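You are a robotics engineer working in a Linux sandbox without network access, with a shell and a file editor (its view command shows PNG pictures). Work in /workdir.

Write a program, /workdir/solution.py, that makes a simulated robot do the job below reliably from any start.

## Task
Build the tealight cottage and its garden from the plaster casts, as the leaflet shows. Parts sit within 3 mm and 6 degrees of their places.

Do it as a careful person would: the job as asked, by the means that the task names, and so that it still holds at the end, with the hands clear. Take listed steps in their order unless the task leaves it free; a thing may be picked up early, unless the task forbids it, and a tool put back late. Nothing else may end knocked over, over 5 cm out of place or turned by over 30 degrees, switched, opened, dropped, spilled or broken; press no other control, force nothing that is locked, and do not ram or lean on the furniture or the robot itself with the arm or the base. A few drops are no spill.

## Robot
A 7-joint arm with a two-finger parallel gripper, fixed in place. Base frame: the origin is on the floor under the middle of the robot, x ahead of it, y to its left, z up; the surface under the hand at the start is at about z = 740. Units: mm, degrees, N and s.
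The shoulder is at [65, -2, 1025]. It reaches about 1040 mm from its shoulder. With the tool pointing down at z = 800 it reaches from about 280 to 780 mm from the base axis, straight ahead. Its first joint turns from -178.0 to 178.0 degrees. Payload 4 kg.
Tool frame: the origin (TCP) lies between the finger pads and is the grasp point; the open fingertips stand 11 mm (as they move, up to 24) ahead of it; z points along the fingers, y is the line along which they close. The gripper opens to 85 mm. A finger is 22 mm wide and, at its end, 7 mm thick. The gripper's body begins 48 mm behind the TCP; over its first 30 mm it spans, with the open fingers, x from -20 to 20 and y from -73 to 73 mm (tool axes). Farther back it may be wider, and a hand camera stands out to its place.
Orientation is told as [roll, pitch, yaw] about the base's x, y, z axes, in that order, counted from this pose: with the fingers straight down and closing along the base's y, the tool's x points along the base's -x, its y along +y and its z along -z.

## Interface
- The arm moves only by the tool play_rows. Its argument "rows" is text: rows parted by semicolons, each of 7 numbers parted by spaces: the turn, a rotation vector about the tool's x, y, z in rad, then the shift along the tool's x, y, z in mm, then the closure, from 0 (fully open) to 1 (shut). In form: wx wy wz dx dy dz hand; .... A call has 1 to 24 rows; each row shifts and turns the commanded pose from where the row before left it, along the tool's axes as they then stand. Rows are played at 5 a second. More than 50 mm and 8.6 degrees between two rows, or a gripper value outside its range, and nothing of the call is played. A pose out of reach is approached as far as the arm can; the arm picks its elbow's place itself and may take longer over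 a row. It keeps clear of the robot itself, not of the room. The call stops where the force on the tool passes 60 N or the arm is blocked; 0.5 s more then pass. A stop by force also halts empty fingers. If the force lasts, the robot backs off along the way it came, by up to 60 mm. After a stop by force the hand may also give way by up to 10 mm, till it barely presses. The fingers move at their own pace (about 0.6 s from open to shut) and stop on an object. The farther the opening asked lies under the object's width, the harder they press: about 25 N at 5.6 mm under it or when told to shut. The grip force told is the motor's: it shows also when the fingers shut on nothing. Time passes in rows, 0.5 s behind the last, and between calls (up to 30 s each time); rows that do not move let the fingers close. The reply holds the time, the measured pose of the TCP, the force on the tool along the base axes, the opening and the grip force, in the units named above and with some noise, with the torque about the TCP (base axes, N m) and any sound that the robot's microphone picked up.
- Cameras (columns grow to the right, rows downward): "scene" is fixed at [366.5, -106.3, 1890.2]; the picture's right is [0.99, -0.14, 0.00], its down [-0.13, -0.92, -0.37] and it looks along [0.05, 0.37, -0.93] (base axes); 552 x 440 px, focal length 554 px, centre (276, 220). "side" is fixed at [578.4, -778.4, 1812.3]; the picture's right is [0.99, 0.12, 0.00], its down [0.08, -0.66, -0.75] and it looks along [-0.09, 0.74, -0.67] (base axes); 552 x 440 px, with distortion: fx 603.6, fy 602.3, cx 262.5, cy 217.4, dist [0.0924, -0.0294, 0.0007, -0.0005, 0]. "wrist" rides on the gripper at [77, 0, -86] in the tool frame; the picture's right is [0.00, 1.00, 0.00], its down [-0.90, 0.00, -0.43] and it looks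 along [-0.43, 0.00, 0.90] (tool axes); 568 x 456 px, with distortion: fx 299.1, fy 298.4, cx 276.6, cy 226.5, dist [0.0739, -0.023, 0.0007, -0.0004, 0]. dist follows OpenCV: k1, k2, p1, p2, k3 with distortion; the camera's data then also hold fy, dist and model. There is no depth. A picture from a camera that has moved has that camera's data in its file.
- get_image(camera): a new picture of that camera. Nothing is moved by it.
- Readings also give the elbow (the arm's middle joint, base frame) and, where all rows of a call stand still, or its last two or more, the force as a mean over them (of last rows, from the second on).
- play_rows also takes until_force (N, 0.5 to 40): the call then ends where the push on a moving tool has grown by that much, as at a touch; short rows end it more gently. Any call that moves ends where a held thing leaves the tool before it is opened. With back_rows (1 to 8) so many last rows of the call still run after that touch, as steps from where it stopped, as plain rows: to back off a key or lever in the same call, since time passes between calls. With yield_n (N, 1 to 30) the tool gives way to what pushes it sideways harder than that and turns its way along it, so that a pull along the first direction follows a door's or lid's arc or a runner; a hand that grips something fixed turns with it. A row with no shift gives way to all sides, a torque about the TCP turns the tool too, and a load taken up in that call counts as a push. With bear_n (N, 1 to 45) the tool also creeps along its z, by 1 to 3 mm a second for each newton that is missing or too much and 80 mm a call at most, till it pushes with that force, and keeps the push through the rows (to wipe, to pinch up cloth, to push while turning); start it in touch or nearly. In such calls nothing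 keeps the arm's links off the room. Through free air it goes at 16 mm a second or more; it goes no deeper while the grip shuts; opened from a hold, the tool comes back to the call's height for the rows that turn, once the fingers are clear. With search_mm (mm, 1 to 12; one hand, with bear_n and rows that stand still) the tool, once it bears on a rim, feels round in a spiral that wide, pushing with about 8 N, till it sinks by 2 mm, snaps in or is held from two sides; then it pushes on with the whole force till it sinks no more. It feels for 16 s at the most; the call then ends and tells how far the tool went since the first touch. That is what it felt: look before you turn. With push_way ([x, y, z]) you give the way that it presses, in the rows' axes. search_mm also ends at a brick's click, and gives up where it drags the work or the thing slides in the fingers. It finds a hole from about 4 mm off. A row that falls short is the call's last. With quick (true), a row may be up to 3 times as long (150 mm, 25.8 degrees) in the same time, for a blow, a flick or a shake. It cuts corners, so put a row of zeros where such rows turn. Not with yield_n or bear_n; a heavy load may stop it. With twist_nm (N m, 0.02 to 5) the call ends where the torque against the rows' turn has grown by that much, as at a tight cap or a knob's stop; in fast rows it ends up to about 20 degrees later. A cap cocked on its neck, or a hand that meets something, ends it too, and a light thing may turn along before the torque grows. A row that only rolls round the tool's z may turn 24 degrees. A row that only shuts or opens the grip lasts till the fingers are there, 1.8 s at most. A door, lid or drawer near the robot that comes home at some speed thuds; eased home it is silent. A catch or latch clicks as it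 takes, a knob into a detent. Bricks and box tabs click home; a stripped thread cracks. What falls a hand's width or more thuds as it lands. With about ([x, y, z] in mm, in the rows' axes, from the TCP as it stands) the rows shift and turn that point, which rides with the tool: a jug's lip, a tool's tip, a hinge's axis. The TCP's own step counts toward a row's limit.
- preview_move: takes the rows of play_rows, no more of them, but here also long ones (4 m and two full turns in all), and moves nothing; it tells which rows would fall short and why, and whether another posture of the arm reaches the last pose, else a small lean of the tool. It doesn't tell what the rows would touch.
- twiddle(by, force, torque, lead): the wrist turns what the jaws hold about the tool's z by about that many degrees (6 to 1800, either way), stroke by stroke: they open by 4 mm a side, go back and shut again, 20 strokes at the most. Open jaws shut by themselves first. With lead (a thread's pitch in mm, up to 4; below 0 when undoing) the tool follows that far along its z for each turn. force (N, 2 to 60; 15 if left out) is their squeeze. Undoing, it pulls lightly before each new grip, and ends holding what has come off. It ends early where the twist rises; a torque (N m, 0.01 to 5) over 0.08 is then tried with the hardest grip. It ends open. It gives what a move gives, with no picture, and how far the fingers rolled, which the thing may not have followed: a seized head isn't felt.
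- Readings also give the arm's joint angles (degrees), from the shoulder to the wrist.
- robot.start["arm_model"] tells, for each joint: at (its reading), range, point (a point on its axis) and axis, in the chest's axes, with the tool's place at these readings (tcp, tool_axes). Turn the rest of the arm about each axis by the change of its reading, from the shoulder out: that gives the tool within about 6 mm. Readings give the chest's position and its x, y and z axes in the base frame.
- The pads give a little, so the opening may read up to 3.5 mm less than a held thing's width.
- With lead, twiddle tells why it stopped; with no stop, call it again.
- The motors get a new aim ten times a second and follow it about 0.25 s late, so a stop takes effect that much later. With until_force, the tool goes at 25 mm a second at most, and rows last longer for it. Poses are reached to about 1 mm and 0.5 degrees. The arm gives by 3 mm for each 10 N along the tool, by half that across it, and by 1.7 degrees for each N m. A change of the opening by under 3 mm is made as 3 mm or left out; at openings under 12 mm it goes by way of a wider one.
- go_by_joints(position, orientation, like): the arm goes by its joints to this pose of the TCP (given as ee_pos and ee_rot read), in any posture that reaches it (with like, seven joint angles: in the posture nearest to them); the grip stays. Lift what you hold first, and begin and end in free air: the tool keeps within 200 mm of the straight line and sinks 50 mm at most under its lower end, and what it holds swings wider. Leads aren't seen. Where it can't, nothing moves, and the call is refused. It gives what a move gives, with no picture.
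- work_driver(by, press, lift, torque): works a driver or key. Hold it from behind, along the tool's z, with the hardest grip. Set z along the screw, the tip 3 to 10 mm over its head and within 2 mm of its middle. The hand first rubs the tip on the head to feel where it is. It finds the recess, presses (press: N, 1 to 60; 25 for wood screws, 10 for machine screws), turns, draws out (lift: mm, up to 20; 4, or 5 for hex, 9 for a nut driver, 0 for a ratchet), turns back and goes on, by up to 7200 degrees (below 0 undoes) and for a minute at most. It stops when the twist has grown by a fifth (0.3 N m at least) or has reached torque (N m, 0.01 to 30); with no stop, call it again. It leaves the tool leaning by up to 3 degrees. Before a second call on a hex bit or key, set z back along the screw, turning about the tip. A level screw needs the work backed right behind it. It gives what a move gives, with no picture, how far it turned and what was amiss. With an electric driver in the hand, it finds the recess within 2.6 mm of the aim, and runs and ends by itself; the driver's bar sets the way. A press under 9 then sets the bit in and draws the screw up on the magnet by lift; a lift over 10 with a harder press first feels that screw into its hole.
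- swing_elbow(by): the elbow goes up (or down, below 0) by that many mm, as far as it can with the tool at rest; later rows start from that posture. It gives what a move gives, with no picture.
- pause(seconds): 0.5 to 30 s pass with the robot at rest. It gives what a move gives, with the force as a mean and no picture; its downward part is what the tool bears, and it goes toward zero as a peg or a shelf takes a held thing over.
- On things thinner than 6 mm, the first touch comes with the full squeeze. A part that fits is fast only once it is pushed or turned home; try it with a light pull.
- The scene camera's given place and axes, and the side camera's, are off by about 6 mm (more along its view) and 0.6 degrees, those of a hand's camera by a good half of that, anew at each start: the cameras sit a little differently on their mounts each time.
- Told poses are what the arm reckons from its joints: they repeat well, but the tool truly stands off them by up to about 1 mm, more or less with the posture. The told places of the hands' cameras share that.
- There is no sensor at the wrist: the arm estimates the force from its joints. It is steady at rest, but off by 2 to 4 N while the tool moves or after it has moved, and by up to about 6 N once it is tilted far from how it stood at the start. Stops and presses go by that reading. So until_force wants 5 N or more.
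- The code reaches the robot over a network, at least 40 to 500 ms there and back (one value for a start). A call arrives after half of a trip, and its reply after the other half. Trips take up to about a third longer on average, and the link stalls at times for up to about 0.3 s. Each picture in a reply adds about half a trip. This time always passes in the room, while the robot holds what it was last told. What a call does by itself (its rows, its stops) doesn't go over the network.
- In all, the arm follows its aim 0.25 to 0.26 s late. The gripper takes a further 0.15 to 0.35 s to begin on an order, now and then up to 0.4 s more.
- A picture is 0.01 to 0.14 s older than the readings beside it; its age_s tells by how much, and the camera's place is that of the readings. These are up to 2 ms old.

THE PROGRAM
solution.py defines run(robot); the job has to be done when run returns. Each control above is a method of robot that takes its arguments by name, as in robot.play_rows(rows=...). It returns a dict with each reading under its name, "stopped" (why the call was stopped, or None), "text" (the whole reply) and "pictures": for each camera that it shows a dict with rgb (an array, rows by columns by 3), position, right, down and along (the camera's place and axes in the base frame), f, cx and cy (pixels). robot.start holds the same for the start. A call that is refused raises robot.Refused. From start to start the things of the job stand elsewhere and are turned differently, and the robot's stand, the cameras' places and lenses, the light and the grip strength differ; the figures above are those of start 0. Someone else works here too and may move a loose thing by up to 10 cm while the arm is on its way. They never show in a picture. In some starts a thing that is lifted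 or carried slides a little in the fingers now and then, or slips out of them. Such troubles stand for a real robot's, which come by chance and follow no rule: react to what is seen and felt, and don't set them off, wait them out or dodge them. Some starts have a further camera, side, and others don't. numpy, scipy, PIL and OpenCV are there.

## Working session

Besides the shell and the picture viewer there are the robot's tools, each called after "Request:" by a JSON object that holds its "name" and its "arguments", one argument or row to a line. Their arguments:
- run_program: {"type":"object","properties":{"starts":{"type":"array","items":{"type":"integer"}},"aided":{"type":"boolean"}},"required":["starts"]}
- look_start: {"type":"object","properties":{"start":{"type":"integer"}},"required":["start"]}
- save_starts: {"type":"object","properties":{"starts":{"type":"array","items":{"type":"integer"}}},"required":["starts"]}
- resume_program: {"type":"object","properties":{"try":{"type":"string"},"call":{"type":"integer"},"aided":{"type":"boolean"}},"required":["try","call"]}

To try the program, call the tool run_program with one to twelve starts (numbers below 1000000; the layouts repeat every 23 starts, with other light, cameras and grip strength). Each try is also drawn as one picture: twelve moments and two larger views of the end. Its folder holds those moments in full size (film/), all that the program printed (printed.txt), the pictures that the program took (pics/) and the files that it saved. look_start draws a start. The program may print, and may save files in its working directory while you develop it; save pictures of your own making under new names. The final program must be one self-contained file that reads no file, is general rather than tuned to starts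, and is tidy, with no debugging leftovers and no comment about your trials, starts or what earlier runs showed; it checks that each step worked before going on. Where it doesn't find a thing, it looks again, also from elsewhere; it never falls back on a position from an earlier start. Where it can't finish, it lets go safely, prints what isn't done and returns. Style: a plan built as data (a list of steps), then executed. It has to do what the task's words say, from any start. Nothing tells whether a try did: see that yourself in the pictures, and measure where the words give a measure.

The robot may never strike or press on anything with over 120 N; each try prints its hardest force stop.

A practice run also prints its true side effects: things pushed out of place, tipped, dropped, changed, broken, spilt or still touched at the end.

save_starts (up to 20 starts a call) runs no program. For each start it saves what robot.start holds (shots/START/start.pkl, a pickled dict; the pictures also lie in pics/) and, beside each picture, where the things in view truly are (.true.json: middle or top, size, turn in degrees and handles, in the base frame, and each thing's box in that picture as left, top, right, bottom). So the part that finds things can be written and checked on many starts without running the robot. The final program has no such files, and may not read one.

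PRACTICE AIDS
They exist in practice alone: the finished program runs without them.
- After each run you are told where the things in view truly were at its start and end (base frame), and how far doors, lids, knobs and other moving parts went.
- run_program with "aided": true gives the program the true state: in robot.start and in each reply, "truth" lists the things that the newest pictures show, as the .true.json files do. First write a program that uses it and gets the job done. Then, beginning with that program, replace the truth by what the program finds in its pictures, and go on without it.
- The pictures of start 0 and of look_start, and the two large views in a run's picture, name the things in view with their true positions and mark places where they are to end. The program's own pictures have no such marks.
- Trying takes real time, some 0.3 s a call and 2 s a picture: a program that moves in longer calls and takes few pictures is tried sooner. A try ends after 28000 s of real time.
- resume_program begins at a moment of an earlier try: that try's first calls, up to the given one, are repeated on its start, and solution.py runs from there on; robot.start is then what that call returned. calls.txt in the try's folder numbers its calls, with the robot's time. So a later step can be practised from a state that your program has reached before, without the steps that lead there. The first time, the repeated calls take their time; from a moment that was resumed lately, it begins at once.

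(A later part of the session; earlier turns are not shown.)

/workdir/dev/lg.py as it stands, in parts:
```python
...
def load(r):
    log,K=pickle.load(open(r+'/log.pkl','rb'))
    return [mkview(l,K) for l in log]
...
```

```bash
cd /workdir; cat src/0_head.py src/a_geom.py src/b_view.py
```

```text
import contextlib
import itertools
from collections import Counter, namedtuple
from functools import cached_property, lru_cache

import cv2
import numpy as np
from scipy.spatial import ConvexHull, cKDTree
from scipy.spatial.transform import Rotation

PIXEL_ORIGIN = -0.5
CHROMA_WEIGHT = 1.5
EDGE_FLOOR = 3.0
EDGE_SIGMA = 1.0


def trace(*words, show=None):
    pass
# ---------------------------------------------------------------- geometry

UP = np.array([0.0, 0.0, 1.0])
STILL = np.zeros(3)
TOOL_DOWN = np.diag([-1.0, 1.0, -1.0])


def unit(v):
    v = np.asarray(v, float)
    return v / np.maximum(np.linalg.norm(v, axis=-1, keepdims=True), 1e-12)


def wrap(angle, period=360.0):
    return (angle + period / 2) % period - period / 2


def pose(position=(0, 0, 0), rotation=None):
    T = np.eye(4)
    T[:3, 3] = position
    if rotation is not None:
        T[:3, :3] = rotation
    return T


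def spin(vector):
    """The rotation matrix of a rotation vector in degrees."""
    return cv2.Rodrigues(np.radians(np.asarray(vector, float)))[0]


def shift(x=0.0, y=0.0, z=0.0):
    return pose((x, y, z))


def turn(x=0.0, y=0.0, z=0.0):
    return pose(rotation=spin((x, y, z)))


def flat(x, y, z, yaw):
    return pose((x, y, z), spin((0, 0, yaw)))


def about(point, vector):
    """The motion that turns about a point."""
    return shift(*point) @ turn(*vector) @ shift(*-np.asarray(point))


def inv(T):
    return pose(-T[:3, :3].T @ T[:3, 3], T[:3, :3].T)


def apply(T, points):
    return np.asarray(points, float) @ T[:3, :3].T + T[:3, 3]


def nudge(d):
    """The small motion of six numbers: a shift in mm, then a rotation vector in degrees."""
    return pose(d[:3], spin(d[3:6]))


def offset(A, B):
    """The six numbers d with B = A @ nudge(d)."""
    D = inv(A) @ B
    return np.r_[D[:3, 3], Rotation.from_matrix(D[:3, :3]).as_rotvec(degrees=True)]


def heading(v):
    return float(np.degrees(np.arctan2(v[1], v[0])))


def lean(T):
    """Degrees between a frame's z and the vertical."""
    return float(np.degrees(np.arccos(np.clip(T[2, 2], -1, 1))))


class Solid:
    """The convex hull of some points: material, or with hole=True a cavity inside one other solid."""

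    def __init__(self, points, hole=False, paint=None):
        self.points = np.asarray(points, float)
        self.hole, self.paint = hole, paint
        self.hull = ConvexHull(self.points)
        equations = self.hull.equations
        self.planes = equations[np.unique(np.round(equations, 3) + 0.0, axis=0, return_index=True)[1]]

    def moved(self, T):
        return Solid(apply(T, self.points), self.hole, self.paint)

    def edges(self):
        """Yields each edge's ends and the normals of the two faces that meet there."""
        hull = self.hull
        for i, corners in enumerate(hull.simplices):
            for k, j in enumerate(hull.neighbors[i]):
                n1, n2 = hull.equations[i, :3], hull.equations[j, :3]
                if j > i and n1 @ n2 < 0.9999:
                    a, b = sorted(np.delete(corners, k))
                    yield self.points[a], self.points[b], n1, n2

    @cached_property
    def ways(self):
        """The directions of its long edges."""
        ways = [unit(b - a) for a, b, _, _ in self.edges() if np.linalg.norm(b - a) > 12]
        kept = [UP]
        for way in ways:
            if np.abs(np.array(kept) @ way).max() < 0.97:
                kept.append(way)
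        return np.array(kept)

    def depth(self, points):
        """How far points lie inside; below zero outside."""
        return -(points @ self.planes[:, :3].T + self.planes[:, 3]).max(axis=-1)

    def chord(self, eye, points):
        """The share of each line from the eye to a point that runs through the solid."""
        start = self.planes[:, :3] @ eye + self.planes[:, 3]
        rate = (points - eye) @ self.planes[:, :3].T
        rate[np.abs(rate) < 1e-9] = 1e-9
        t = -start / rate
        enter = np.where(rate < 0, t, 0).max(axis=1).clip(0, 1)
        leave = np.where(rate > 0, t, 1).min(axis=1).clip(0, 1)
        return np.maximum(leave - enter, 0)


def span(v):
    return (-v / 2, v / 2) if np.isscalar(v) else v


def box(x, y, z, **kind):
    """Each argument is a range, or a width about zero."""
    return Solid([(a, b, c) for a in span(x) for b in span(y) for c in span(z)], **kind)


def lathe(profile, x=0.0, y=0.0, sides=24, **kind):
    """A convex body of revolution from (radius, height) pairs."""
    angles = np.arange(sides) * 2 * np.pi / sides
    grow = 2 / (1 + np.cos(np.pi / sides))
    return Solid([(x + grow * r * np.cos(a), y + grow * r * np.sin(a), z) for r, z in profile for a in angles], **kind)


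def prism(outline, x, **kind):
    """A convex outline in y and z, drawn out along x."""
    return Solid([(a, b, c) for a in span(x) for b, c in outline], **kind)


class Shape:
    """A body made of solids, with points along all of its creases and outlines."""

    def __init__(self, solids, step=2.0):
        self.solids = solids
        self.material = [s for s in solids if not s.hole]
        self.corners = np.vstack([s.points for s in self.material])
        self.centre = (self.corners.min(0) + self.corners.max(0)) / 2
        self.radius = np.linalg.norm(self.corners - self.centre, axis=1).max()
        self.step = step

    def inside(self, points):
        return sum((s.depth(points) > 0) * (-1 if s.hole else 1) for s in self.solids) > 0

    @cached_property
    def marks(self):
        """Edge points, their tangents, the normals beside them, and whether they are creases."""
        rows = []
        for solid in self.solids:
            for a, b, n1, n2 in solid.edges():
                length = np.linalg.norm(b - a)
                count = max(1, int(length / self.step))
                if length > 0.3:
                    rows += [np.r_[a + (b - a) * (i + 0.5) / count, (b - a) / length, n1, n2] for i in range(count)]
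        rows = np.array(rows)
        points, tangents, n1, n2 = np.split(rows, 4, axis=1)
        angles = (np.arange(24) + 0.5) * np.pi / 12
        ring = np.cos(angles)[:, None, None] * n1 + np.sin(angles)[:, None, None] * np.cross(tangents, n1)
        filled = self.inside(points + 0.1 * ring).sum(axis=0)
        crease = (n1 * n2).sum(1) < np.cos(np.radians(24))
        keep = (filled > 0) & (filled < 24) & ((filled != 12) | ~crease)
        keep[np.setdiff1d(np.arange(len(rows)), np.unique(np.round(points, 2) + 0.0, axis=0, return_index=True)[1])] = False
        return points[keep], tangents[keep], n1[keep], n2[keep], crease[keep]

    def hides(self, eye, points):
        """Which points the body hides from the eye (all in its own frame)."""
        reach = np.linalg.norm(points - eye, axis=1)
        along = np.clip((points - eye) @ (self.centre - eye) / reach ** 2, 0, 1)
        near = np.linalg.norm(eye + along[:, None] * (points - eye) - self.centre, axis=1) < self.radius + 1
        hidden = np.zeros(len(points), bool)
        if near.any():
            through = sum(s.chord(eye, points[near]) * (-1 if s.hole else 1) for s in self.solids)
            hidden[near] = through * reach[near] > 0.2
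        return hidden

    def seen_from(self, eye):
        """The edge points and tangents that show from an eye in the body's frame."""
        points, tangents, n1, n2, crease = self.marks
        sight = eye - points
        shown = crease | ((n1 * sight).sum(1) * (n2 * sight).sum(1) < 0)
        points, tangents = points[shown], tangents[shown]
        free = ~self.hides(eye, points)
        return points[free], tangents[free]
# ---------------------------------------------------------------- pictures

class View:
    """One picture with its camera. `told` is the camera's pose as reported, `T` as calibrated."""

    def __init__(self, picture, correction=np.eye(4)):
        self.rgb = np.asarray(picture["rgb"])
        axes = np.array([picture["right"], picture["down"], picture["along"]], float).T
        self.told = pose(picture["position"], Rotation.from_matrix(axes).as_matrix())
        self.T = self.told @ correction
        self.focal = np.array([picture["f"], picture.get("fy", picture["f"])], float)
        self.middle = np.array([picture["cx"], picture["cy"]], float) + PIXEL_ORIGIN
        self.dist = np.array(picture.get("dist", np.zeros(5)), float)
        self.size = np.array(self.rgb.shape[1::-1])
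        self.screens = []

    @property
    def eye(self):
        return self.T[:3, 3]

    def pixels(self, local):
        """Pixels of points in the camera's frame."""
        k1, k2, p1, p2, k3 = self.dist
        z = np.maximum(local[..., 2], 1e-3)
        x, y = np.clip(local[..., 0] / z, -1.6, 1.6), np.clip(local[..., 1] / z, -1.6, 1.6)
        r2 = x * x + y * y
        radial = 1 + r2 * (k1 + r2 * (k2 + r2 * k3))
        u = x * radial + 2 * p1 * x * y + p2 * (r2 + 2 * x * x)
        v = y * radial + p1 * (r2 + 2 * y * y) + 2 * p2 * x * y
        return np.stack([u, v], axis=-1) * self.focal + self.middle

    def project(self, points):
        return self.pixels(apply(inv(self.T), points))

    def within(self, pixels, margin=0):
        return ((pixels >= margin) & (pixels <= self.size - 1 - margin)).all(axis=-1)

    def rays(self, pixels):
        plain = (np.asarray(pixels, float).reshape(-1, 1, 2) - self.middle) / self.focal
        plain = cv2.undistortPoints(plain, np.eye(3), self.dist).reshape(-1, 2)
        return np.c_[plain, np.ones(len(plain))] @ self.T[:3, :3].T

    def on_level(self, pixels, z):
        rays = self.rays(pixels)
        return self.eye + rays * ((z - self.eye[2]) / np.minimum(rays[:, 2:], -1e-3))

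    @cached_property
    def tones(self):
        """Brightness and two colour differences, as floats."""
        return cv2.cvtColor(self.rgb.astype(np.float32), cv2.COLOR_RGB2YCrCb)

    def sample(self, image, pixels, how=cv2.INTER_LINEAR):
        grid = pixels.reshape(-1, pixels.shape[-2], 2).astype(np.float32)
        values = cv2.remap(image, grid[..., 0], grid[..., 1], how, borderMode=cv2.BORDER_REPLICATE)
        return values.reshape(pixels.shape[:-1] + image.shape[2:])

    def edges_of(self, shape, T, others=()):
        """A placed shape's visible edge points (own frame), with their pixels and normals in the picture."""
        points, tangents = shape.seen_from(apply(inv(T), self.eye))
        world = apply(T, points)
        pixels = self.project(world)
        way = self.project(world + 0.2 * tangents @ T[:3, :3].T) - pixels
        keep = self.within(pixels, 4) & (apply(inv(self.T), world)[:, 2] > 20)
        normals = unit(way)[:, ::-1] * (1, -1)
        for other, place in list(others) + self.screens:
            if keep.any():
                back = inv(place)
                keep[keep] = ~other.hides(apply(back, self.eye), apply(back, world[keep]))
        weights = np.minimum(np.linalg.norm(way, axis=1) / 0.2 * shape.step / 3, 1)
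        return points[keep], pixels[keep], normals[keep], weights[keep]

    def contrast(self, pixels, normals):
        """How much the picture changes across these places."""
        along = normals[..., ::-1] * (1, -1)
        step = sum(side * self.sample(self.tones, pixels + side * normals + k * along) for side in (-1, 1) for k in (-1.3, 0, 1.3)) / 3
        return np.sqrt(step[..., 0] ** 2 + CHROMA_WEIGHT * (step[..., 1:] ** 2).sum(-1))

    def find_edges(self, pixels, normals, reach):
        """Looks along the normals for steps in the picture: their distances and strengths."""
        steps = np.arange(-reach - 1, reach + 1.01, 0.5)
        across = pixels[:, None] + steps[:, None] * normals[:, None]
        along = (normals[:, ::-1] * (1, -1))[:, None]
        profile = sum(self.sample(self.tones, across + k * along, cv2.INTER_CUBIC) for k in (-1.3, 0, 1.3)) / 3
        slope = (profile[:, 3:] + profile[:, 2:-1] - profile[:, 1:-2] - profile[:, :-3]) / 2
        strength = np.sqrt(slope[..., 0] ** 2 + CHROMA_WEIGHT * (slope[..., 1:] ** 2).sum(-1))
        places = (steps[1:-2] + steps[2:-1]) / 2
        left, mid, right = strength[:, :-2], strength[:, 1:-1], strength[:, 2:]
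        merit = np.sqrt(mid) * ((mid >= left) & (mid > right)) * np.exp(-0.5 * (places[1:-1] / (0.6 * reach)) ** 2)
        rows, best = np.arange(len(pixels)), merit.argmax(axis=1)
        a, b, c = left[rows, best], mid[rows, best], right[rows, best]
        found = places[1:-1][best] + 0.25 * (a - c) / np.minimum(a - 2 * b + c, -1e-6)
        return np.clip(found, -reach, reach), b * (merit[rows, best] > 0)


def crowded(pixels, normals, gap=2.6):
    """Marks edge points that have another edge running close beside them in the picture."""
    marks = np.zeros(len(pixels), bool)
    i, j = cKDTree(pixels).query_pairs(5.0, output_type="ndarray").T
    apart = np.abs(((pixels[j] - pixels[i]) * normals[i]).sum(1))
    sideways = np.abs(((pixels[j] - pixels[i]) * normals[i][:, ::-1] * (1, -1)).sum(1))
    close = (np.abs((normals[i] * normals[j]).sum(1)) > 0.9) & (apart > 0.35 + 0.2 * sideways) & (apart < gap)
    marks[i[close]] = marks[j[close]] = True
    return marks


Fit = namedtuple("Fit", "values support spread error")


def fit_edges(scenes, sigmas, start=None, reaches=(6, 4, 2.5, 2, 2)):
    """Finds the numbers that lay the models' edges on those of the pictures.

    scenes(values) lists (view, camera pose, shape, pose, other bodies); sigmas tell how far each
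    number is expected to lie from zero. The result also holds the share of the edges that were met,
    their scatter in pixels and each number's standard error.
    """
    sigmas = np.asarray(sigmas, float)
    free = np.flatnonzero(sigmas > 0)
    values = np.zeros(len(sigmas)) if start is None else np.array(start, float)
    error = sigmas.copy()
    for reach in reaches:
        targets = []
        for view, camera, shape, T, others in scenes(values):
            view.T = camera
            points, pixels, normals, weights = view.edges_of(shape, T, others)
            if len(points):
                weights = weights * np.where(crowded(pixels, normals), 0.1, 1)
                found, strength = view.find_edges(pixels, normals, reach)
                clear = strength ** 2 / (strength ** 2 + EDGE_FLOOR ** 2)
                targets.append((points, normals, (pixels * normals).sum(1) + found, weights, clear))
            else:
                targets.append((points, normals, weights, weights, weights))
        weights, clear = (np.concatenate([t[k] for t in targets]) for k in (3, 4))
        if weights.sum() < 5:
            return Fit(values, 0.0, 9.0, sigmas)

        def misses(trial):
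            return np.concatenate([(view.pixels(apply(inv(camera) @ T, t[0])) * t[1]).sum(1) - t[2]
                                   for (view, camera, _, T, _), t in zip(scenes(trial), targets)])

        miss = misses(values)
        slopes = np.stack([(misses(values + 0.01 * np.eye(len(values))[k]) - miss) / 0.01 for k in free], axis=1)
        step = np.zeros(len(free))
        for scale in np.geomspace(reach / 2, reach / 6, 6):
            trust = weights * clear / (1 + ((miss + slopes @ step) / scale) ** 2) ** 2 / EDGE_SIGMA ** 2
            normal = slopes.T @ (slopes * trust[:, None]) + np.diag(sigmas[free] ** -2.0)
            step = -np.linalg.solve(normal, slopes.T @ (trust * miss) + values[free] / sigmas[free] ** 2)
        values[free] += step
        miss = miss + slopes @ step
        error[free] = np.sqrt(np.diag(np.linalg.inv(normal)))
    met = weights * clear * (np.abs(miss) < 0.8)
    return Fit(values, float(met.sum() / weights.sum()), float(np.sqrt((met * miss ** 2).sum() / max(met.sum(), 1e-6))), error)
```

```bash
cd /workdir; cat src/e_find.py; cat dev/build.py dev/tr.sh dev/ev.sh dev/sh.py dev/off.py; ls dev runs
```

```text
# ---------------------------------------------------------------- finding things on the table

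CELL = 2.0
LOOSE_HEIGHT = 72.0
TINT_SPREAD = np.array([0.25, 0.15, 0.5])
LEAFLET_PROFILE = [(-3, 0), (125, 265), (300, 265), (300, 0)]


class Thing:
    """Something in the room: one of the kit's kinds, or clutter (kind None) that only has to be avoided."""

    def __init__(self, kind, T, shape=None):
        self.kind, self.T, self.shape = kind, T, shape or kind.shape

    @property
    def centre(self):
        return apply(self.T, self.shape.centre)

    @property
    def body(self):
        return self.shape, self.T


def tints(rgb):
    """Per pixel, on log scales: blue against red, green against both, and brightness."""
    r, g, b = np.log(cv2.GaussianBlur(rgb.astype(np.float32), (0, 0), 0.7) + 6).transpose(2, 0, 1)
    return np.dstack([b - r, g - (r + b) / 2, (r + g + b) / 3])


def table_tint(views):
    """The colour of the table top, which is the bluest large area in the pictures."""
    values = np.vstack([tints(view.rgb)[::4, ::4].reshape(-1, 3) for view in views])
    return np.median(values[values[:, 0] > np.percentile(values[:, 0], 92) - 0.12], axis=0)


def is_table(tint):
    """For tints taken relative to the table's."""
    return np.hypot(np.minimum(tint[..., 0], tint[..., 0] / 2), 1.3 * tint[..., 1]) < 0.165


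def without_specks(mask, least):
    _, labels, stats, _ = cv2.connectedComponentsWithStats(mask.astype(np.uint8), connectivity=4)
    return mask & (stats[:, cv2.CC_STAT_AREA] >= least)[labels]


def table_outline(view):
    """The table's rough outline, from a fixed camera's picture."""
    top = is_table(tints(view.rgb) - table_tint([view]))
    top = without_specks(cv2.morphologyEx(top.astype(np.uint8), cv2.MORPH_OPEN, np.ones((5, 5))) > 0, 1500)
    return cv2.convexHull(view.on_level(np.argwhere(top)[::5, ::-1], TABLE)[:, :2].astype(np.float32))


def grown(mask, cells):
    return cv2.dilate(mask.astype(np.uint8), np.ones((2 * cells + 1, 2 * cells + 1))) > 0


def cast_on_table(eye, points):
    """Where the lines from an eye through points meet the table."""
    return eye[:2] + (points[:, :2] - eye[:2]) * (eye[2] - TABLE) / np.maximum(eye[2] - points[:, 2:], 20)


def paint(image, outlines, value):
    for outline in outlines:
        hull = cv2.convexHull(np.clip(outline, -4000, 4000).astype(np.float32))
        cv2.fillConvexPoly(image, np.round(hull * 8).astype(np.int32), value, shift=3)
    return image


def hand_mask(view):
    shape, tool = view.screens[0]
    mask = paint(np.zeros(view.rgb.shape[:2], np.uint8), [view.project(apply(tool, s.points)) for s in shape.solids], 1)
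    return grown(mask, 7)


class Chart:
    """Pictures laid flat on the table. In each layer, 1 is covered by something, -1 bare and 0 unknown."""

    def __init__(self, views, table):
        reach = np.vstack([view.eye[:2] + 1.1 * (view.eye[2] - TABLE) * np.array([[-1], [1]]) for view in views])
        self.origin = reach.min(0)
        cells = np.stack(np.meshgrid(*(np.arange(a, b, CELL) for a, b in zip(self.origin, reach.max(0)))), axis=-1)
        points = np.dstack([cells, np.full(cells.shape[:2], TABLE)])
        self.eyes, self.layers, self.tints = [view.eye for view in views], [], []
        self.bare = np.zeros(cells.shape[:2], bool)
        for view in views:
            pixels = view.project(points)
            tint = view.sample(tints(view.rgb) - table.astype(np.float32), pixels)
            seen = view.within(pixels, 2) & (view.sample(hand_mask(view).astype(np.uint8), pixels) == 0)
            bare = without_specks(seen & is_table(tint), 300 / CELL ** 2)
            tint[..., 2] -= np.median(tint[bare, 2]) if bare.any() else 0
            self.layers.append(np.where(bare, -1, seen).astype(np.int8))
            self.tints.append(tint.astype(np.float16))
            self.bare |= seen & ~grown(without_specks(seen & ~bare, 80 / CELL ** 2), 1)
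        self.top = cv2.convexHull(np.argwhere(cv2.erode(self.bare.astype(np.uint8), np.ones((7, 7))))[:, ::-1])[:, 0]
        inside = paint(np.zeros(self.bare.shape, np.uint8), [self.top], 1)
        for layer in self.layers:
            layer *= inside.astype(np.int8)

    def cells(self, xy):
        return (np.asarray(xy)[..., :2] - self.origin) / CELL

    def shadow(self, k, shape, T):
        return [self.cells(cast_on_table(self.eyes[k], apply(T, s.points))) for s in shape.material]

    def explain(self, thing):
        """Takes a thing's outline out of each layer."""
        for k, layer in enumerate(self.layers):
            mask = paint(np.zeros(layer.shape, np.uint8), self.shadow(k, *thing.body), 1)
            layer[grown(mask, 2) & (layer > 0)] = 0
        foot = paint(np.zeros(self.bare.shape, np.uint8), [self.cells(apply(thing.T, thing.shape.corners))], 1)
        self.bare |= grown(foot, 3)

    def blobs(self):
        """The patches of table that no picture shows bare, the largest first, as lists of cells."""
        covered = ((np.array(self.layers) > 0).any(axis=0) & ~self.bare).astype(np.uint8)
        count, labels = cv2.connectedComponents(cv2.morphologyEx(covered, cv2.MORPH_OPEN, np.ones((3, 3))), connectivity=4)
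        cells = np.argwhere(labels)
        found = [cells[labels[tuple(cells.T)] == k][:, ::-1] for k in range(1, count)]
        return sorted((b for b in found if len(b) * CELL ** 2 > 90), key=len, reverse=True)

    def tint_of(self, blob):
        x, y = blob.T
        return np.median(np.vstack([t[y, x][layer[y, x] > 0] for t, layer in zip(self.tints, self.layers)]).astype(float), axis=0)

    def match(self, blob, shape, T):
        """Slides a posed shape over a blob: how well its outline agrees at best (-1 to 1), and its pose there."""
        low, high = blob.min(0), blob.max(0)
        middle = (low + high) // 2
        play = np.maximum((high - low - np.ptp(apply(T, shape.corners)[:, :2], axis=0) / CELL) // 2, 0).astype(int) + 4
        T = shift(*(self.origin + middle * CELL), TABLE) @ T
        agreed = known = 0.0
        for k, layer in enumerate(self.layers):
            if layer[blob[:, 1], blob[:, 0]].mean() > 0.3:
                outlines = self.shadow(k, shape, T)
                corner = np.floor(np.vstack(outlines).min(0)).astype(int) - 4
                size = np.ceil(np.vstack(outlines).max(0)).astype(int) + 5 - corner
                inner = paint(np.zeros(size[::-1], np.uint8), [o - corner for o in outlines], 1)
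                outer = cv2.dilate(inner, np.ones((7, 7))).astype(np.float32)
                window = cv2.warpAffine(layer.astype(np.int16), np.c_[np.eye(2), play - corner].astype(float),
                                        tuple(map(int, size + 2 * play)), flags=cv2.INTER_NEAREST).astype(np.float32)
                agreed = agreed + cv2.matchTemplate(window, 2 * inner - outer, cv2.TM_CCORR)
                known = known + cv2.matchTemplate(0.85 * np.abs(window) + 0.15, outer, cv2.TM_CCORR)
        if np.isscalar(known):
            return -1.0, T
        y, x = np.unravel_index(np.argmax(agreed / known), known.shape)
        return float((agreed / known)[y, x]), shift(*(CELL * (np.array([x, y]) - play))) @ T

    def recognise(self, blob, kind):
        """How well a blob reads as a thing of this kind, and the thing."""
        odd = 0.04 * (((self.tint_of(blob) - kind.tint) / TINT_SPREAD) ** 2).sum()
        angle = cv2.minAreaRect(blob)[2]
        merit, best = 0.0, None
        for n, rest in enumerate(kind.rests):
            foot = cv2.contourArea(cv2.convexHull(apply(rest, kind.shape.corners)[:, :2].astype(np.float32)))
            if odd < 0.35 and 0.2 * foot < len(blob) * CELL ** 2 < 2 * foot + 6000:
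                yaws = [0] if kind.turns is ROUND and abs(rest[2, 2]) > 0.99 else range(0, 360 if n else 180, 15)
                for yaw in yaws:
                    score, T = self.match(blob, kind.shape, turn(z=angle + yaw) @ rest)
                    if score - odd - 0.08 * (n > 0) > merit:
                        merit, best = score - odd - 0.08 * (n > 0), Thing(kind, T)
        return merit, best

    def find(self, wanted):
        """Finds things of the wanted kinds (listed as often as they occur), the surest first."""
        wanted, found = list(wanted), []
        for _ in range(2):
            readings = [(*self.recognise(blob, kind), n) for n, blob in enumerate(self.blobs()) for kind in set(wanted)]
            taken = set()
            for merit, thing, n in sorted(readings, key=lambda r: -r[0]):
                if merit > 0.55 and n not in taken and thing.kind in wanted:
                    taken.add(n)
                    wanted.remove(thing.kind)
                    found.append(thing)
                    self.explain(thing)
            if not taken:
                break
        return found

    def leaflet(self, robot):
        """The leaflet's stand, if it shows: a very large patch with a straight edge toward the robot."""
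        for blob in self.blobs()[:1]:
            if len(blob) * CELL ** 2 > 45000:
                rim = self.origin + CELL * blob[grown(self.bare, 1)[blob[:, 1], blob[:, 0]]]
                lines = []
                for yaw in heading(rim.mean(0) - robot[:2]) + np.arange(-55, 55, 0.5):
                    back, along = (rim @ spin((0, 0, yaw))[:2, :2]).T
                    steps = np.round(back / 4)
                    values, counts = np.unique(steps, return_counts=True)
                    front = 4 * values[counts.argmax()]
                    lines.append((counts.max(), yaw, front, along[np.abs(back - front) < 6]))
                _, yaw, front, along = max(lines, key=lambda line: line[0])
                points = [(front + back, end, z) for end in (along.min(), along.max()) for back, z in LEAFLET_PROFILE]
                thing = Thing(None, flat(0, 0, TABLE, yaw), Shape([Solid(points)]))
                self.explain(thing)
                return [thing]
        return []

    def clutter(self):
        """Whatever else covers the table, as boxes to keep clear of."""
        things = []
        for blob in self.blobs():
            middle, size, yaw = cv2.minAreaRect(blob)
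            place = flat(*(self.origin + CELL * np.array(middle)), TABLE, yaw)
            things.append(Thing(None, place, Shape([box(*(CELL * np.array(size) + 2), (0, LOOSE_HEIGHT))])))
        return things


def locate(kind, T, views, sigmas, others=(), reaches=(6, 4, 2.5, 2, 2), axes=None):
    """Refines a pose by edges. The sigmas hold for motions in `axes`, by default upright at the thing's middle."""
    frame = shift(*apply(T, kind.shape.centre)) if axes is None else axes
    local = inv(frame) @ T
    fit = fit_edges(lambda d: [(view, view.T, kind.shape, frame @ nudge(d) @ local, others) for view in views], sigmas, reaches=reaches)
    return fit.support, frame @ nudge(fit.values) @ local


def slide(view, shape, T, ways, others):
    """Tries a part's outline at shifts along some directions.

    Returns how clearly it shows where it is expected, how clearly at the best shift, and that shift.
    """
    points, pixels, normals, weights = view.edges_of(shape, T, others)
    world, results = apply(T, points), [(0.0, 0.0, STILL)]
    for way in ways if len(points) else ():
        telling = weights * np.minimum(np.abs(((view.project(world + way) - pixels) * normals).sum(1)), 0.8) ** 2
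        shifts = np.arange(-5, 14, 0.25)
        moved = view.project(world + shifts[:, None, None] * way)
        before, at, behind = (view.contrast(moved + k * normals, normals) for k in (-2, 0, 2))
        scores = np.maximum(at - (before + behind) / 2, 0) / (at + 4) @ telling / telling.sum()
        results.append((scores[np.abs(shifts) <= 0.5].max(), scores.max(), shifts[scores.argmax()] * way))
    return max(results, key=lambda result: result[1])


def redness(thing, views, others):
    """How red a wall is where a door would be."""
    values = [0.0]
    for view in views:
        eye = apply(inv(thing.T), view.eye)
        points = apply(thing.T, [(x, 3.5 * np.sign(eye[1]), z) for x in (-4, 0, 4) for z in range(13, 32, 3)])
        pixels = view.project(points)
        shown = view.within(pixels, 3) & (abs(unit(eye)[1]) > 0.2)
        for shape, T in list(others) + view.screens:
            shown &= ~shape.hides(apply(inv(T), view.eye), apply(inv(T), points))
        values += list(-view.sample(tints(view.rgb), pixels)[shown, 1])
    return np.median(values)


def racked_parts(rack, views):
    """The parts that stand in the rack."""
    found = {}
    for n in list(range(len(SLOTS))) * 2:
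        found.pop(n, None)
        place, others = rack.T @ SLOTS[n], [t.body for t in (rack, *found.values())]
        fits = [(*locate(kind, place, views, [4, 0.7, 0, 0, 0, 0.7], others, (6, 3, 2), axes=place), kind)
                for kind in (FENCE, SIDE_WALL, WINDOW_WALL)]
        support, T, kind = max(fits, key=lambda fit: fit[0])
        trace("slot", n, kind.name, np.round([f[0] for f in fits], 2))
        if support > 0.55:
            found[n] = Thing(kind, T)
    for thing in found.values():
        if thing.kind is WINDOW_WALL and redness(thing, views, [t.body for t in (rack, *found.values()) if t is not thing]) > 0.04:
            thing.kind = DOOR_WALL
    return list(found.values())


def calibrate(far, near, guess):
    """Fits the base and the hand camera's mount together. Returns (support, base pose, camera correction)."""
    results = []
    for T in (guess, guess @ BASE.twins[0]):
        def scenes(views):
            return lambda d: [(view, view.told @ nudge(d[6:]), BASE.shape, T @ nudge(d[:6]), ()) for view in views]
        sigmas = [8, 8, 0, 0, 0, 4, 4, 4, 4, 0.4, 0.4, 0.4]
        fit = fit_edges(scenes(far), sigmas, reaches=(10, 7, 4))
        fit = fit_edges(scenes(far + near), sigmas, fit.values, reaches=(8, 6, 4, 3))
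        fit = fit_edges(scenes(near), sigmas, fit.values, reaches=(3, 2, 2))
        results.append((fit.support, T @ nudge(fit.values[:6]), nudge(fit.values[6:])))
    return max(results, key=lambda r: r[0])
# build.py [debug|file] [stop=STEP] [from=RUN:NAME[:survey]]
import glob,sys,pickle,base64
fs=sorted(glob.glob('/workdir/src/*.py'))
txt='\n\n'.join(open(f).read().rstrip()+'\n' for f in fs)
opt=dict(a.split('=') for a in sys.argv[2:])
res=None
if 'from' in opt:
    r,n,*m=opt['from'].split(':');d=glob.glob('/workdir/runs/%s*'%r)[0]
    S=pickle.load(open(d+'/saves.pkl','rb'))[n];S['mode']=m[0] if m else 'trouble' if n[0]=='T' else 'step'
    res=base64.b64encode(pickle.dumps(S)).decode();print(d.split('/')[-1],'call',S['calls'])
if len(sys.argv)>1: txt=txt.replace('.join(undone)','.join(undone[:2])')
if len(sys.argv)>1: txt+='\n\nRESUME=%r\nSTOP=%r\n'%(res,opt.get('stop'))+open('/workdir/dev/t_debug.py' if sys.argv[1]=='debug' else sys.argv[1]).read()
open('/workdir/solution.py','w').write(txt)
#!/bin/bash
cat /workdir/runs/$1*/trace.txt | sed 's/stopped in row/row/; s/: the force on the tool changed by as much as was asked; the commanded pose now lies on the row.s line, as far along as the tool got//; s/  */ /g; s/\[ /[/g; s/ \]/]/g'
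#!/bin/bash
# events of all runs with this number
for d in /workdir/runs/$1*; do b=$(basename $d); echo "== $b"; cat $d/trace.txt | sed 's/  */ /g; s/\[ /[/g; s/ \]/]/g' | awk '/^STEP/{s=$0;n=0} /^pressed/{n++} /^(TROUBLE|SOUND|STOP|SLID|Traceback|cpu)/||(/^pressed/&&n>1)||(/^grasp/&&($NF>0||$(NF-1)>0)){if(s)print s; s=""; print "   " substr($0,1,170)}'; done
# python3 dev/sh.py run ncols scale idx...   (idx: show index, or vN for a whole view)
import sys,pickle,glob,cv2,numpy as np
r=glob.glob('/workdir/runs/%s*'%sys.argv[1])[0];n=int(sys.argv[2]);size=float(sys.argv[3])
log,K=pickle.load(open(r+'/log.pkl','rb'));shows,corr=pickle.load(open(r+'/shows.pkl','rb'))
ims=[]
for a in sys.argv[4:]:
    vi,P,name=(int(a[1:]),np.zeros((0,2)),'') if a[0]=='v' else shows[int(a.rstrip('n'))][:3]
    im=np.clip((cv2.imdecode(log[vi][1],1)[:,:,::-1]/255.)**0.7*255,0,255).astype('uint8')
    lo,hi=(np.maximum(P.min(0)-22,0).astype(int),np.minimum(P.max(0)+22,(568,456)).astype(int)) if len(P) else (np.array([0,0]),np.array([568,456]))
    sc=size/max(hi-lo)
    im=cv2.resize(im[lo[1]:hi[1],lo[0]:hi[0]],None,fx=sc,fy=sc,interpolation=cv2.INTER_CUBIC)
    if a[-1]!='n':
        for u in ((P-lo+0.5)*sc-0.5): cv2.circle(im,(int(round(u[0]*16)),int(round(u[1]*16))),16,(0,0,255),-1,cv2.LINE_AA,4)
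    cv2.putText(im,a+' '+name,(3,14),0,0.5,(0,255,255),1);ims.append(im)
rows=[]
for i in range(0,len(ims),n):
    q=ims[i:i+n];h=max(x.shape[0] for x in q);rows.append(np.hstack([cv2.copyMakeBorder(x,0,h-x.shape[0],0,2,0) for x in q]))
w=max(x.shape[1] for x in rows)
cv2.imwrite('/workdir/view/a.png',np.vstack([cv2.copyMakeBorder(x,0,2,0,w-x.shape[1],0) for x in rows]))
import pickle,numpy as np,sys,glob,time,os
exec('\n'.join(open(f).read() for f in sorted(glob.glob('/workdir/src/*.py'))))
np.set_printoptions(precision=2,suppress=True,linewidth=200,legacy='1.25')
KINDS={k.name:k for k in PARTS+[BASE,RACK]}
def unpack(p): return p and (Thing(KINDS[p[0]],p[1]) if p[0] else Thing(None,p[1],Shape([Solid(p[2])])))
class Run:
    def __init__(s,r):
        s.d=r if os.path.isdir(r) else glob.glob('/workdir/runs/%s*'%r)[0]
        s.log,s.K=pickle.load(open(s.d+'/log.pkl','rb'));s.shows,s.corr=pickle.load(open(s.d+'/shows.pkl','rb'))
        s.saves=pickle.load(open(s.d+'/saves.pkl','rb'))
        s.tools=[l[2]@inv(CAMERA_MOUNT) for l in s.log]
    def view(s,i):
        _,rgb,told,op=s.log[i]
        p=dict(s.K,rgb=cv2.imdecode(rgb,1),position=told[:3,3],right=told[:3,0],down=told[:3,1],along=told[:3,2])
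        v=View(p,s.corr);v.tool=s.tools[i];v.opening=op;v.screens=[(finger_screen(int(round(op))),v.tool)];return v
    def sweeps(s):
        hi=[abs(T[2,3]-1050)<3 and abs(180-lean(T)-25.5)<2 for T in s.tools];out=[]
        for k,g in itertools.groupby(range(len(hi)),lambda i:hi[i]):
            g=list(g)
            if k and len(g)>4: out.append(g)
        return out
    def builder(s,name):
        S=s.saves[name];b=Builder.__new__(Builder)
        start=pickle.load(open('/workdir/shots/0/start.pkl','rb'))
        b.arm=Arm(type('R',(),dict(start=start)))
        b.base,b.rack=unpack(S['base']),unpack(S['rack']);b.loose=[unpack(p) for p in S['loose']];b.clutter=[unpack(p) for p in S['clutter']]
        b.built={STEPS[n]:T for n,T in S['built'].items()};b.table=S['table'];b.outline=S['outline'];b.held=b.grasp=None
        return b
def tile(ims,n,f='/workdir/view/a.png'):
    rows=[]
    for i in range(0,len(ims),n):
        q=ims[i:i+n];h=max(x.shape[0] for x in q);rows.append(np.hstack([cv2.copyMakeBorder(x,0,h-x.shape[0],0,2,0) for x in q]))
    w=max(x.shape[1] for x in rows)
    cv2.imwrite(f,np.vstack([cv2.copyMakeBorder(x,0,2,0,w-x.shape[1],0) for x in rows]))
def chart_im(ch,things=()):
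    im=np.zeros(ch.bare.shape+(3,),'uint8');im[(np.array(ch.layers)>0).any(0)]=(90,90,90);im[ch.bare]=(120,70,30)
    for th in things:
        for s in th.shape.material: cv2.polylines(im,[cv2.convexHull(ch.cells(apply(th.T,s.points)).round().astype('int32'))],True,(0,255,255) if th.kind else (0,0,255))
    x,y,w,h=cv2.boundingRect(ch.top);return im[y:y+h,x:x+w][::-1]
dev:
build.py
cal0.py
cal1.py
cal2.py
cal3.py
corr0.pkl
corr4.pkl
ev.sh
geo.py
hand0.py
lg.py
lib.py
mont.py
mv.py
off.py
s1.py
s2.py
s3.py
s4.py
s5.py
s6.py
sh.py
show.py
t_debug.py
t_fine.py
t_fine2.py
t_survey.py
t_x.py
tr.sh

runs:
003_start0
004_start0
005_start4
006_start4
007_start5
008_start0
008_start10
008_start2
008_start3
008_start6
008_start9
009_start0
010_start0
011_start0
012_start0
013_start0
014_start0
015_start1
015_start2
015_start3
015_start4
015_start6
015_start7
016_start1
016_start4
016_start6
016_start7
017_start1
017_start2
017_start3
017_start4
017_start5
017_start6
```

```bash
cd /workdir; cat dev/t_debug.py; python3 - <<'E'
import pickle,glob,numpy as np
for d in sorted(glob.glob('runs/017*')+glob.glob('runs/014*')):
    C=pickle.load(open(d+'/calls.pkl','rb'))
    out=[]
    for i,(n,a,r) in enumerate(C):
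        if n=='play_rows' and a['rows'].endswith('1.000') and i and C[i-1][0]=='get_image' and ';' not in a['rows'] and C[i+1][0]=='play_rows' and ';' not in C[i+1][1]['rows']:
            out.append('%d:%.1f/%.0f/%.0f'%(i,C[i+1][2]['opening'],r['finger_force'],C[i+1][2]['finger_force']))
    print(d,' '.join(out))
C=pickle.load(open('runs/017_start1/calls.pkl','rb'))
for i in range(224,234):
    n,a,r=C[i];print(i,n,str(a)[-160:],'\n    ',r.get('text','')[:700].replace('\n',' | ') if n!='get_image' else '')
E
```

```text
def _debug():
    import pickle,time,traceback,base64
    global trace,run
    np.set_printoptions(precision=2,suppress=True,linewidth=200,legacy='1.25')
    calls=[];log=[];lines=[];shows=[];state={'calls':0};saves={}
    KINDS={k.name:k for k in PARTS+[BASE,RACK]}
    look=Arm.look
    def mylook(self):
        v=look(self);v.index=len(log);log.append(('v',cv2.imencode('.png',v.rgb)[1],v.told,v.opening));return v
    Arm.look=mylook
    def pack(t): return t and (t.kind and t.kind.name,t.T,None if t.kind else t.shape.corners)
    def unpack(p): return p and (Thing(KINDS[p[0]],p[1]) if p[0] else Thing(None,p[1],Shape([Solid(p[2])])))
    def save(name):
        b=state['b']
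        saves[name]=dict(calls=state['calls'],base=pack(b.base),rack=pack(b.rack),loose=[pack(t) for t in b.loose],clutter=[pack(t) for t in b.clutter],
            built={s.name:T for s,T in b.built.items()},corr=b.arm.correction,bias=b.arm.bias,table=b.table,outline=b.outline,closure=b.arm.closure,
            scene=state['scene'],taken=b.taken_at,held=pack(b.held),grasp=b.grasp and (b.grasp.kind.name,b.grasp.tool,b.grasp.width,b.grasp.contact),step=state.get('step'))
    init=Builder.__init__
    def myinit(self,robot):
        if RESUME:
            S=pickle.loads(base64.b64decode(RESUME));state['calls']=S['calls'];state['first']=S['step']
            robot.start['pictures']=dict(robot.start.get('pictures') or {},**S['scene'])
        state['scene']={k:dict(v) for k,v in robot.start['pictures'].items()}
        init(self,robot);state['b']=self
        if RESUME:
            self.base,self.rack=unpack(S['base']),unpack(S['rack']);self.loose=[unpack(p) for p in S['loose']];self.clutter=[unpack(p) for p in S['clutter']]
            self.built={STEPS[n]:T for n,T in S['built'].items()};self.arm.correction=S['corr'];self.table=S['table'];self.calibrated=True;self.arm.closure=S['closure']
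            self.arm.bias=S['bias'];self.taken_at=S['taken'];self.held=unpack(S['held']);self.grasp=S['grasp'] and Grasp(KINDS[S['grasp'][0]],*S['grasp'][1:])
            survey=self.survey
            def first(): 
                self.survey=survey
                if S['mode']=='trouble': self.free_hand();survey()
                if S['mode']=='survey': survey()
            self.survey=first
    Builder.__init__=myinit
    see=Builder.see_through
    def mysee(self,step):
        if step in self.built: return
        state['step']=step.name;save(step.name);lines.append('STEP %s @%d'%(step.name,state['calls']));see(self,step)
        if step.name==STOP: raise KeyboardInterrupt
    Builder.see_through=mysee
    def trace(*w,show=None):
        tag=''
        if w[0]=='STEP': return
        if w[0]=='TROUBLE':
            n='T%d'%sum(k[0]=='T' for k in saves);save(n);w=w+(n,'@%d'%state['calls'])
        if show:
            v,shape,T,others=show;tag='[%d/%d] '%(len(shows),v.index)
            shows.append((v.index,v.edges_of(shape,T,others)[1],str(w[0]),T))
        lines.append(tag+' '.join(str(x) for x in w))
    class Counted:
        def __init__(self,robot): self.r=robot;self.start=dict(robot.start);self.Refused=robot.Refused
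        def __getattr__(self,n):
            f=getattr(self.r,n)
            def g(**k):
                state['calls']+=1;r=f(**k);state['clock']=r.get('clock')
                t=r.get('text','');calls.append((n,k,{a:b for a,b in r.items() if a!='pictures'}))
                extra=[l for l in t.split('\n') if 'sound' in l or 'heard' in l or 'thud' in l]
                if extra: lines.append('SOUND @%d '%state['calls']+' '.join(extra))
                if r.get('stopped') and 'as much as was asked' not in r['stopped']: lines.append('STOP @%d '%state['calls']+r['stopped'])
                return r
            return g
    real=run
    def run(robot):
        t0=time.process_time()
        try: real(Counted(robot))
        except KeyboardInterrupt: pass
        except Exception:
            lines.append(traceback.format_exc());print('CRASH',lines[-1][-120:])
        b=state['b']
        print('built',len(b.built),'presses',sum(l.startswith('pressed') for l in lines))
        open('trace.txt','w').write('\n'.join(lines)+'\ncpu %.0f\n'%(time.process_time()-t0))
        pickle.dump((log,{k:v for k,v in state['scene']['wrist'].items() if k!='rgb'}),open('log.pkl','wb'))
        pickle.dump((shows,b.arm.correction),open('shows.pkl','wb'));pickle.dump(calls,open('calls.pkl','wb'));pickle.dump(saves,open('saves.pkl','wb'))
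_debug()Traceback (most recent call last):
  File "<stdin>", line 3, in <module>
FileNotFoundError: [Errno 2] No such file or directory: 'runs/014_start0/calls.pkl'
```

```bash
cd /workdir; python3 - <<'E'
import pickle,glob,numpy as np
for d in sorted(glob.glob('runs/017*')):
    C=pickle.load(open(d+'/calls.pkl','rb'))
    out=[]
    for i,(n,a,r) in enumerate(C):
        if n=='play_rows' and a['rows'].endswith('1.000') and i and C[i-1][0]=='get_image' and ';' not in a['rows'] and C[i+1][0]=='play_rows' and ';' not in C[i+1][1]['rows']:
            out.append('%d:%.1f/%.0f/%.0f'%(i,C[i+1][2]['opening'],r['finger_force'],C[i+1][2]['finger_force']))
    print(d,' '.join(out))
C=pickle.load(open('runs/017_start1/calls.pkl','rb'))
for i in range(224,234):
    n,a,r=C[i];print(i,n,str(a)[-100:],'\n    ',r.get('text','')[:600].replace('\n',' | ') if n!='get_image' else '')
E
cat runs/017_start1/printed.txt | head -30; ls runs/017_start1
```

```text
runs/017_start1 58:37.9/43/42 91:18.0/43/43 119:18.0/43/43 150:18.0/43/43 179:18.0/43/43 201:6.7/43/43 229:7.7/43/43 372:6.7/43/43
runs/017_start2 54:37.6/26/26 85:18.1/26/26 114:18.1/26/26 142:18.1/26/25 162:18.1/26/25 199:6.7/26/26 222:7.1/26/26 248:7.1/25/26 269:6.7/26/26 298:18.1/27/26 324:18.1/25/25 354:16.4/26/25 380:22.1/26/25 409:22.1/25/26 442:17.6/26/26 472:17.6/26/26 505:6.1/25/26 525:6.1/25/25 562:30.0/26/26 593:29.6/26/26
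runs/017_start3 53:37.5/22/22 79:18.5/22/22 106:18.0/23/22 133:18.0/22/22 169:18.0/21/22 201:6.8/22/22 227:6.8/22/22 251:7.2/22/22 277:7.2/22/22 304:18.0/23/22 324:18.0/22/22 351:16.0/22/22 424:22.0/22/22 536:22.0/22/22 639:22.0/22/22
runs/017_start4 53:38.0/22/22 88:18.0/22/22 116:18.0/22/22 141:18.0/22/22 167:18.0/22/22 193:6.8/22/22 229:7.2/22/22 249:6.8/21/22 272:7.2/22/22 305:18.0/22/21 324:18.0/22/22 359:16.4/22/22 395:22.0/22/22 424:22.0/22/22 443:22.0/22/21 474:18.0/22/22 502:17.6/22/22 533:6.0/22/21 561:6.0/21/21 599:29.6/22/22 626:29.6/22/22
runs/017_start5 50:37.6/30/31 86:18.1/31/31 121:18.1/31/30 148:18.1/31/31 171:18.1/31/31 199:7.2/31/31 224:6.8/31/31 248:6.8/31/31 280:6.8/30/31 309:18.1/31/31 328:18.1/30/30 356:16.0/31/30 392:22.0/31/31 416:22.0/31/30 447:17.7/31/31 484:17.7/31/31 506:56.0/30/30 533:56.0/31/31 564:29.6/31/31
runs/017_start6 60:37.8/28/28 89:17.9/28/28 116:18.3/28/28 148:17.9/28/28 175:17.9/27/28 205:6.6/27/28 230:6.6/28/28 258:6.6/28/28 286:6.6/28/27 308:17.9/28/28 335:17.9/28/27 360:16.0/28/28 421:21.8/28/28 454:46.4/28/28 476:21.8/28/28 502:17.2/27/28 531:17.6/28/27 557:56.2/28/28 586:56.2/28/28 619:29.6/27/28 649:29.6/28/28
224 swing_elbow {'by': 21} 
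     clock: 403.3 | ee_pos: [264.8, 476.9, 843.1] | ee_rot: [0.1, 0.1, -45.2] | ft_force: [-2.0, 0.8, 0.8] | ft_torque: [-0.14, -0.24, -0.03] | opening: 18.0 | finger_force: 0.0 | joint angles: [58.5, 41.1, -13.5, 87.7, 11.2, 52.4, 59.2] | elbow: [209.1, 232.0, 1343.0] | chest position: [-0.1, -0.1, 1024.9] | chest axes: [[1.0, 0.0, 0.0], [0.0, 1.0, 0.0], [0.0, 0.0, 1.0]]
225 get_image {'camera': 'wrist'} 
     
226 play_rows {'rows': '0.002 -0.000 0.004 -0.1 0.3 0.0 0.788'} 
     clock: 404.5 | ee_pos: [264.8, 476.9, 843.0] | ee_rot: [0.1, 0.1, -45.2] | ft_force: [-2.0, 0.9, 0.8] | ft_torque: [-0.13, -0.25, -0.02] | opening: 18.0 | finger_force: 0.1 | joint angles: [58.5, 41.1, -13.6, 87.6, 11.2, 52.4, 59.1] | elbow: [209.1, 232.0, 1343.0] | joints allow a turn about the tool's z of: [290.0, -150.0] | chest position: [-0.1, -0.1, 1024.9] | chest axes: [[1.0, 0.0, 0.0], [0.0, 1.0, 0.0], [0.0, 0.0, 1.0]]
227 play_rows 88;-0.000 0.000 0.001 -0.1 0.0 0.4 0.788;-0.000 0.000 -0.000 0.0 0.0 0.0 0.788', 'until_force': 9.0} 
     clock: 407.3 | ee_pos: [265.4, 477.0, 808.4] | ee_rot: [-0.3, -0.2, -45.2] | ft_force: [-1.6, 0.8, 1.2] | ft_torque: [-0.18, -0.12, 0.07] | opening: 18.0 | finger_force: 0.2 | joint angles: [58.8, 44.5, -13.0, 88.7, 12.2, 48.6, 58.4] | elbow: [217.0, 248.0, 1326.0] | joints allow a turn about the tool's z of: [290.0, -150.0] | chest position: [-0.1, -0.1, 1024.9] | chest axes: [[1.0, 0.0, 0.0], [0.0, 1.0, 0.0], [0.0, 0.0, 1.0]]
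228 get_image {'camera': 'wrist'} 
     
229 play_rows {'rows': '0.000 0.000 0.000 0.0 0.0 0.0 1.000'} 
     clock: 408.8 | ee_pos: [265.4, 477.1, 808.5] | ee_rot: [-0.3, -0.2, -45.7] | ft_force: [-1.5, -0.1, 1.7] | mean force: [-1.47, 0.07, 1.64] | ft_torque: [0.01, -0.11, 0.08] | opening: 7.7 | finger_force: 43.1 | joint angles: [58.9, 44.4, -12.9, 88.7, 12.1, 48.6, 58.0] | elbow: [216.0, 247.8, 1325.8] | joints allow a turn about the tool's z of: [290.0, -150.0] | chest position: [-0.1, -0.1, 1024.9] | chest axes: [[1.0, 0.0, 0.0], [0.0, 1.0, 0.0], [0.0, 0.0, 1.0]] | heard: crash
230 play_rows {'rows': '0.000 0.000 0.000 0.0 0.0 0.0 1.000'} 
     clock: 409.6 | ee_pos: [265.4, 477.1, 808.4] | ee_rot: [-0.3, -0.2, -45.7] | ft_force: [-1.4, -0.2, 1.7] | mean force: [-1.4, -0.1, 1.77] | ft_torque: [0.0, -0.1, 0.06] | opening: 7.7 | finger_force: 42.6 | joint angles: [58.9, 44.4, -12.9, 88.7, 12.1, 48.6, 58.0] | elbow: [216.0, 247.8, 1325.8] | joints allow a turn about the tool's z of: [290.0, -150.0] | chest position: [-0.1, -0.1, 1024.9] | chest axes: [[1.0, 0.0, 0.0], [0.0, 1.0, 0.0], [0.0, 0.0, 1.0]]
231 play_rows .000 -0.0 0.0 -0.7 1.000;0.000 0.000 0.000 -0.0 0.0 0.0 1.000;0.000 0.000 0.000 -0.0 0.0 0.0 1.000'} 
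     clock: 412.1 | ee_pos: [265.0, 476.8, 838.0] | ee_rot: [-0.3, -0.2, -45.7] | ft_force: [-1.7, 0.7, -0.5] | mean force: [-1.76, 0.59, -0.46] | ft_torque: [-0.12, -0.16, -0.07] | opening: 7.7 | finger_force: 42.5 | joint angles: [58.4, 41.8, -13.7, 87.4, 11.5, 52.5, 58.4] | elbow: [211.1, 235.2, 1339.0] | joints allow a turn about the tool's z of: [290.0, -150.0] | chest position: [-0.1, -0.1, 1024.9] | chest axes: [[1.0, 0.0, 0.0], [0.0, 1.0, 0.0], [0.0, 0.0, 1.0]]
232 get_image {'camera': 'wrist'} 
     
233 play_rows 9 -2.3 4.8 -0.0 1.000;0.000 -0.000 0.079 -1.9 5.0 -0.0 1.000;0.000 0.000 0.079 -1.7 5.2 -0.0 1.000'} 
     clock: 416.4 | ee_pos: [313.5, 471.4, 898.0] | ee_rot: [-0.1, -0.3, -86.2] | ft_force: [-0.9, 1.2, 0.6] | ft_torque: [-0.35, -0.1, -0.03] | opening: 7.7 | finger_force: 43.0 | joint angles: [59.5, 38.3, -3.8, 79.9, 2.7, 62.2, 30.0] | elbow: [196.9, 221.1, 1355.0] | joints allow a turn about the tool's z of: [250.0, -180.0] | chest position: [-0.1, -0.1, 1024.9] | chest axes: [[1.0, 0.0, 0.0], [0.0, 1.0, 0.0], [0.0, 0.0, 1.0]]
left wall: the part is not in the hand as expected.
Looking again: no side wall in sight.
Looking again: no side wall in sight.
Looking again: no side wall in sight.
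right wall: no such part was found.
Looking again: no side wall in sight.
Looking again: no side wall in sight.
Looking again: no side wall in sight.
right wall: no such part was found.
Looking again: no side wall in sight.
right wall: no grasp suits it.
right wall: the side wall is not where it was.
Looking again: no side wall in sight.
Looking again: no side wall in sight.
Looking again: no side wall in sight.
Stopping: the right wall could not be set.
Not done: right wall, door wall.
built 7 presses 7
calls.pkl
calls.txt
film
film.png
log.pkl
pics
printed.txt
saves.pkl
shows.pkl
solution.py
trace.txt
```

```bash
cd /workdir; sed -n '88,93p;198,204p' runs/017_start1/calls.txt | cut -c1-150; cp solution.py dev/last_debug.py; cat > solution.py <<'E'
def run(robot):
    def j(o,n=2):
        out=[]
        for _ in range(n):
            r=robot.play_rows(rows="0 0 0 0 0 0 %.4f"%(1-o/85))
            out.append("%.1f/%.1f%s"%(r["opening"],r["finger_force"],"CRASH" if "crash" in r["text"] else ""))
        return " ".join(out)
    for o in (19,18.4,18,17.6,17.2,16.8,16.4,16,15.5,15,14,13,12,10,6,0):
        j(29,1)
        print(o,j(o,3))
    j(29,1)
E
```

```text
88 176.9 s play_rows
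89 180.1 s play_rows
90 181.2 s play_rows
91 181.3 s get_image
92 182.8 s play_rows
93 183.7 s play_rows
198 359.5 s get_image
199 360.5 s play_rows
200 363.4 s play_rows
201 363.5 s get_image
202 365.0 s play_rows
203 365.9 s play_rows
204 368.3 s play_rows
```

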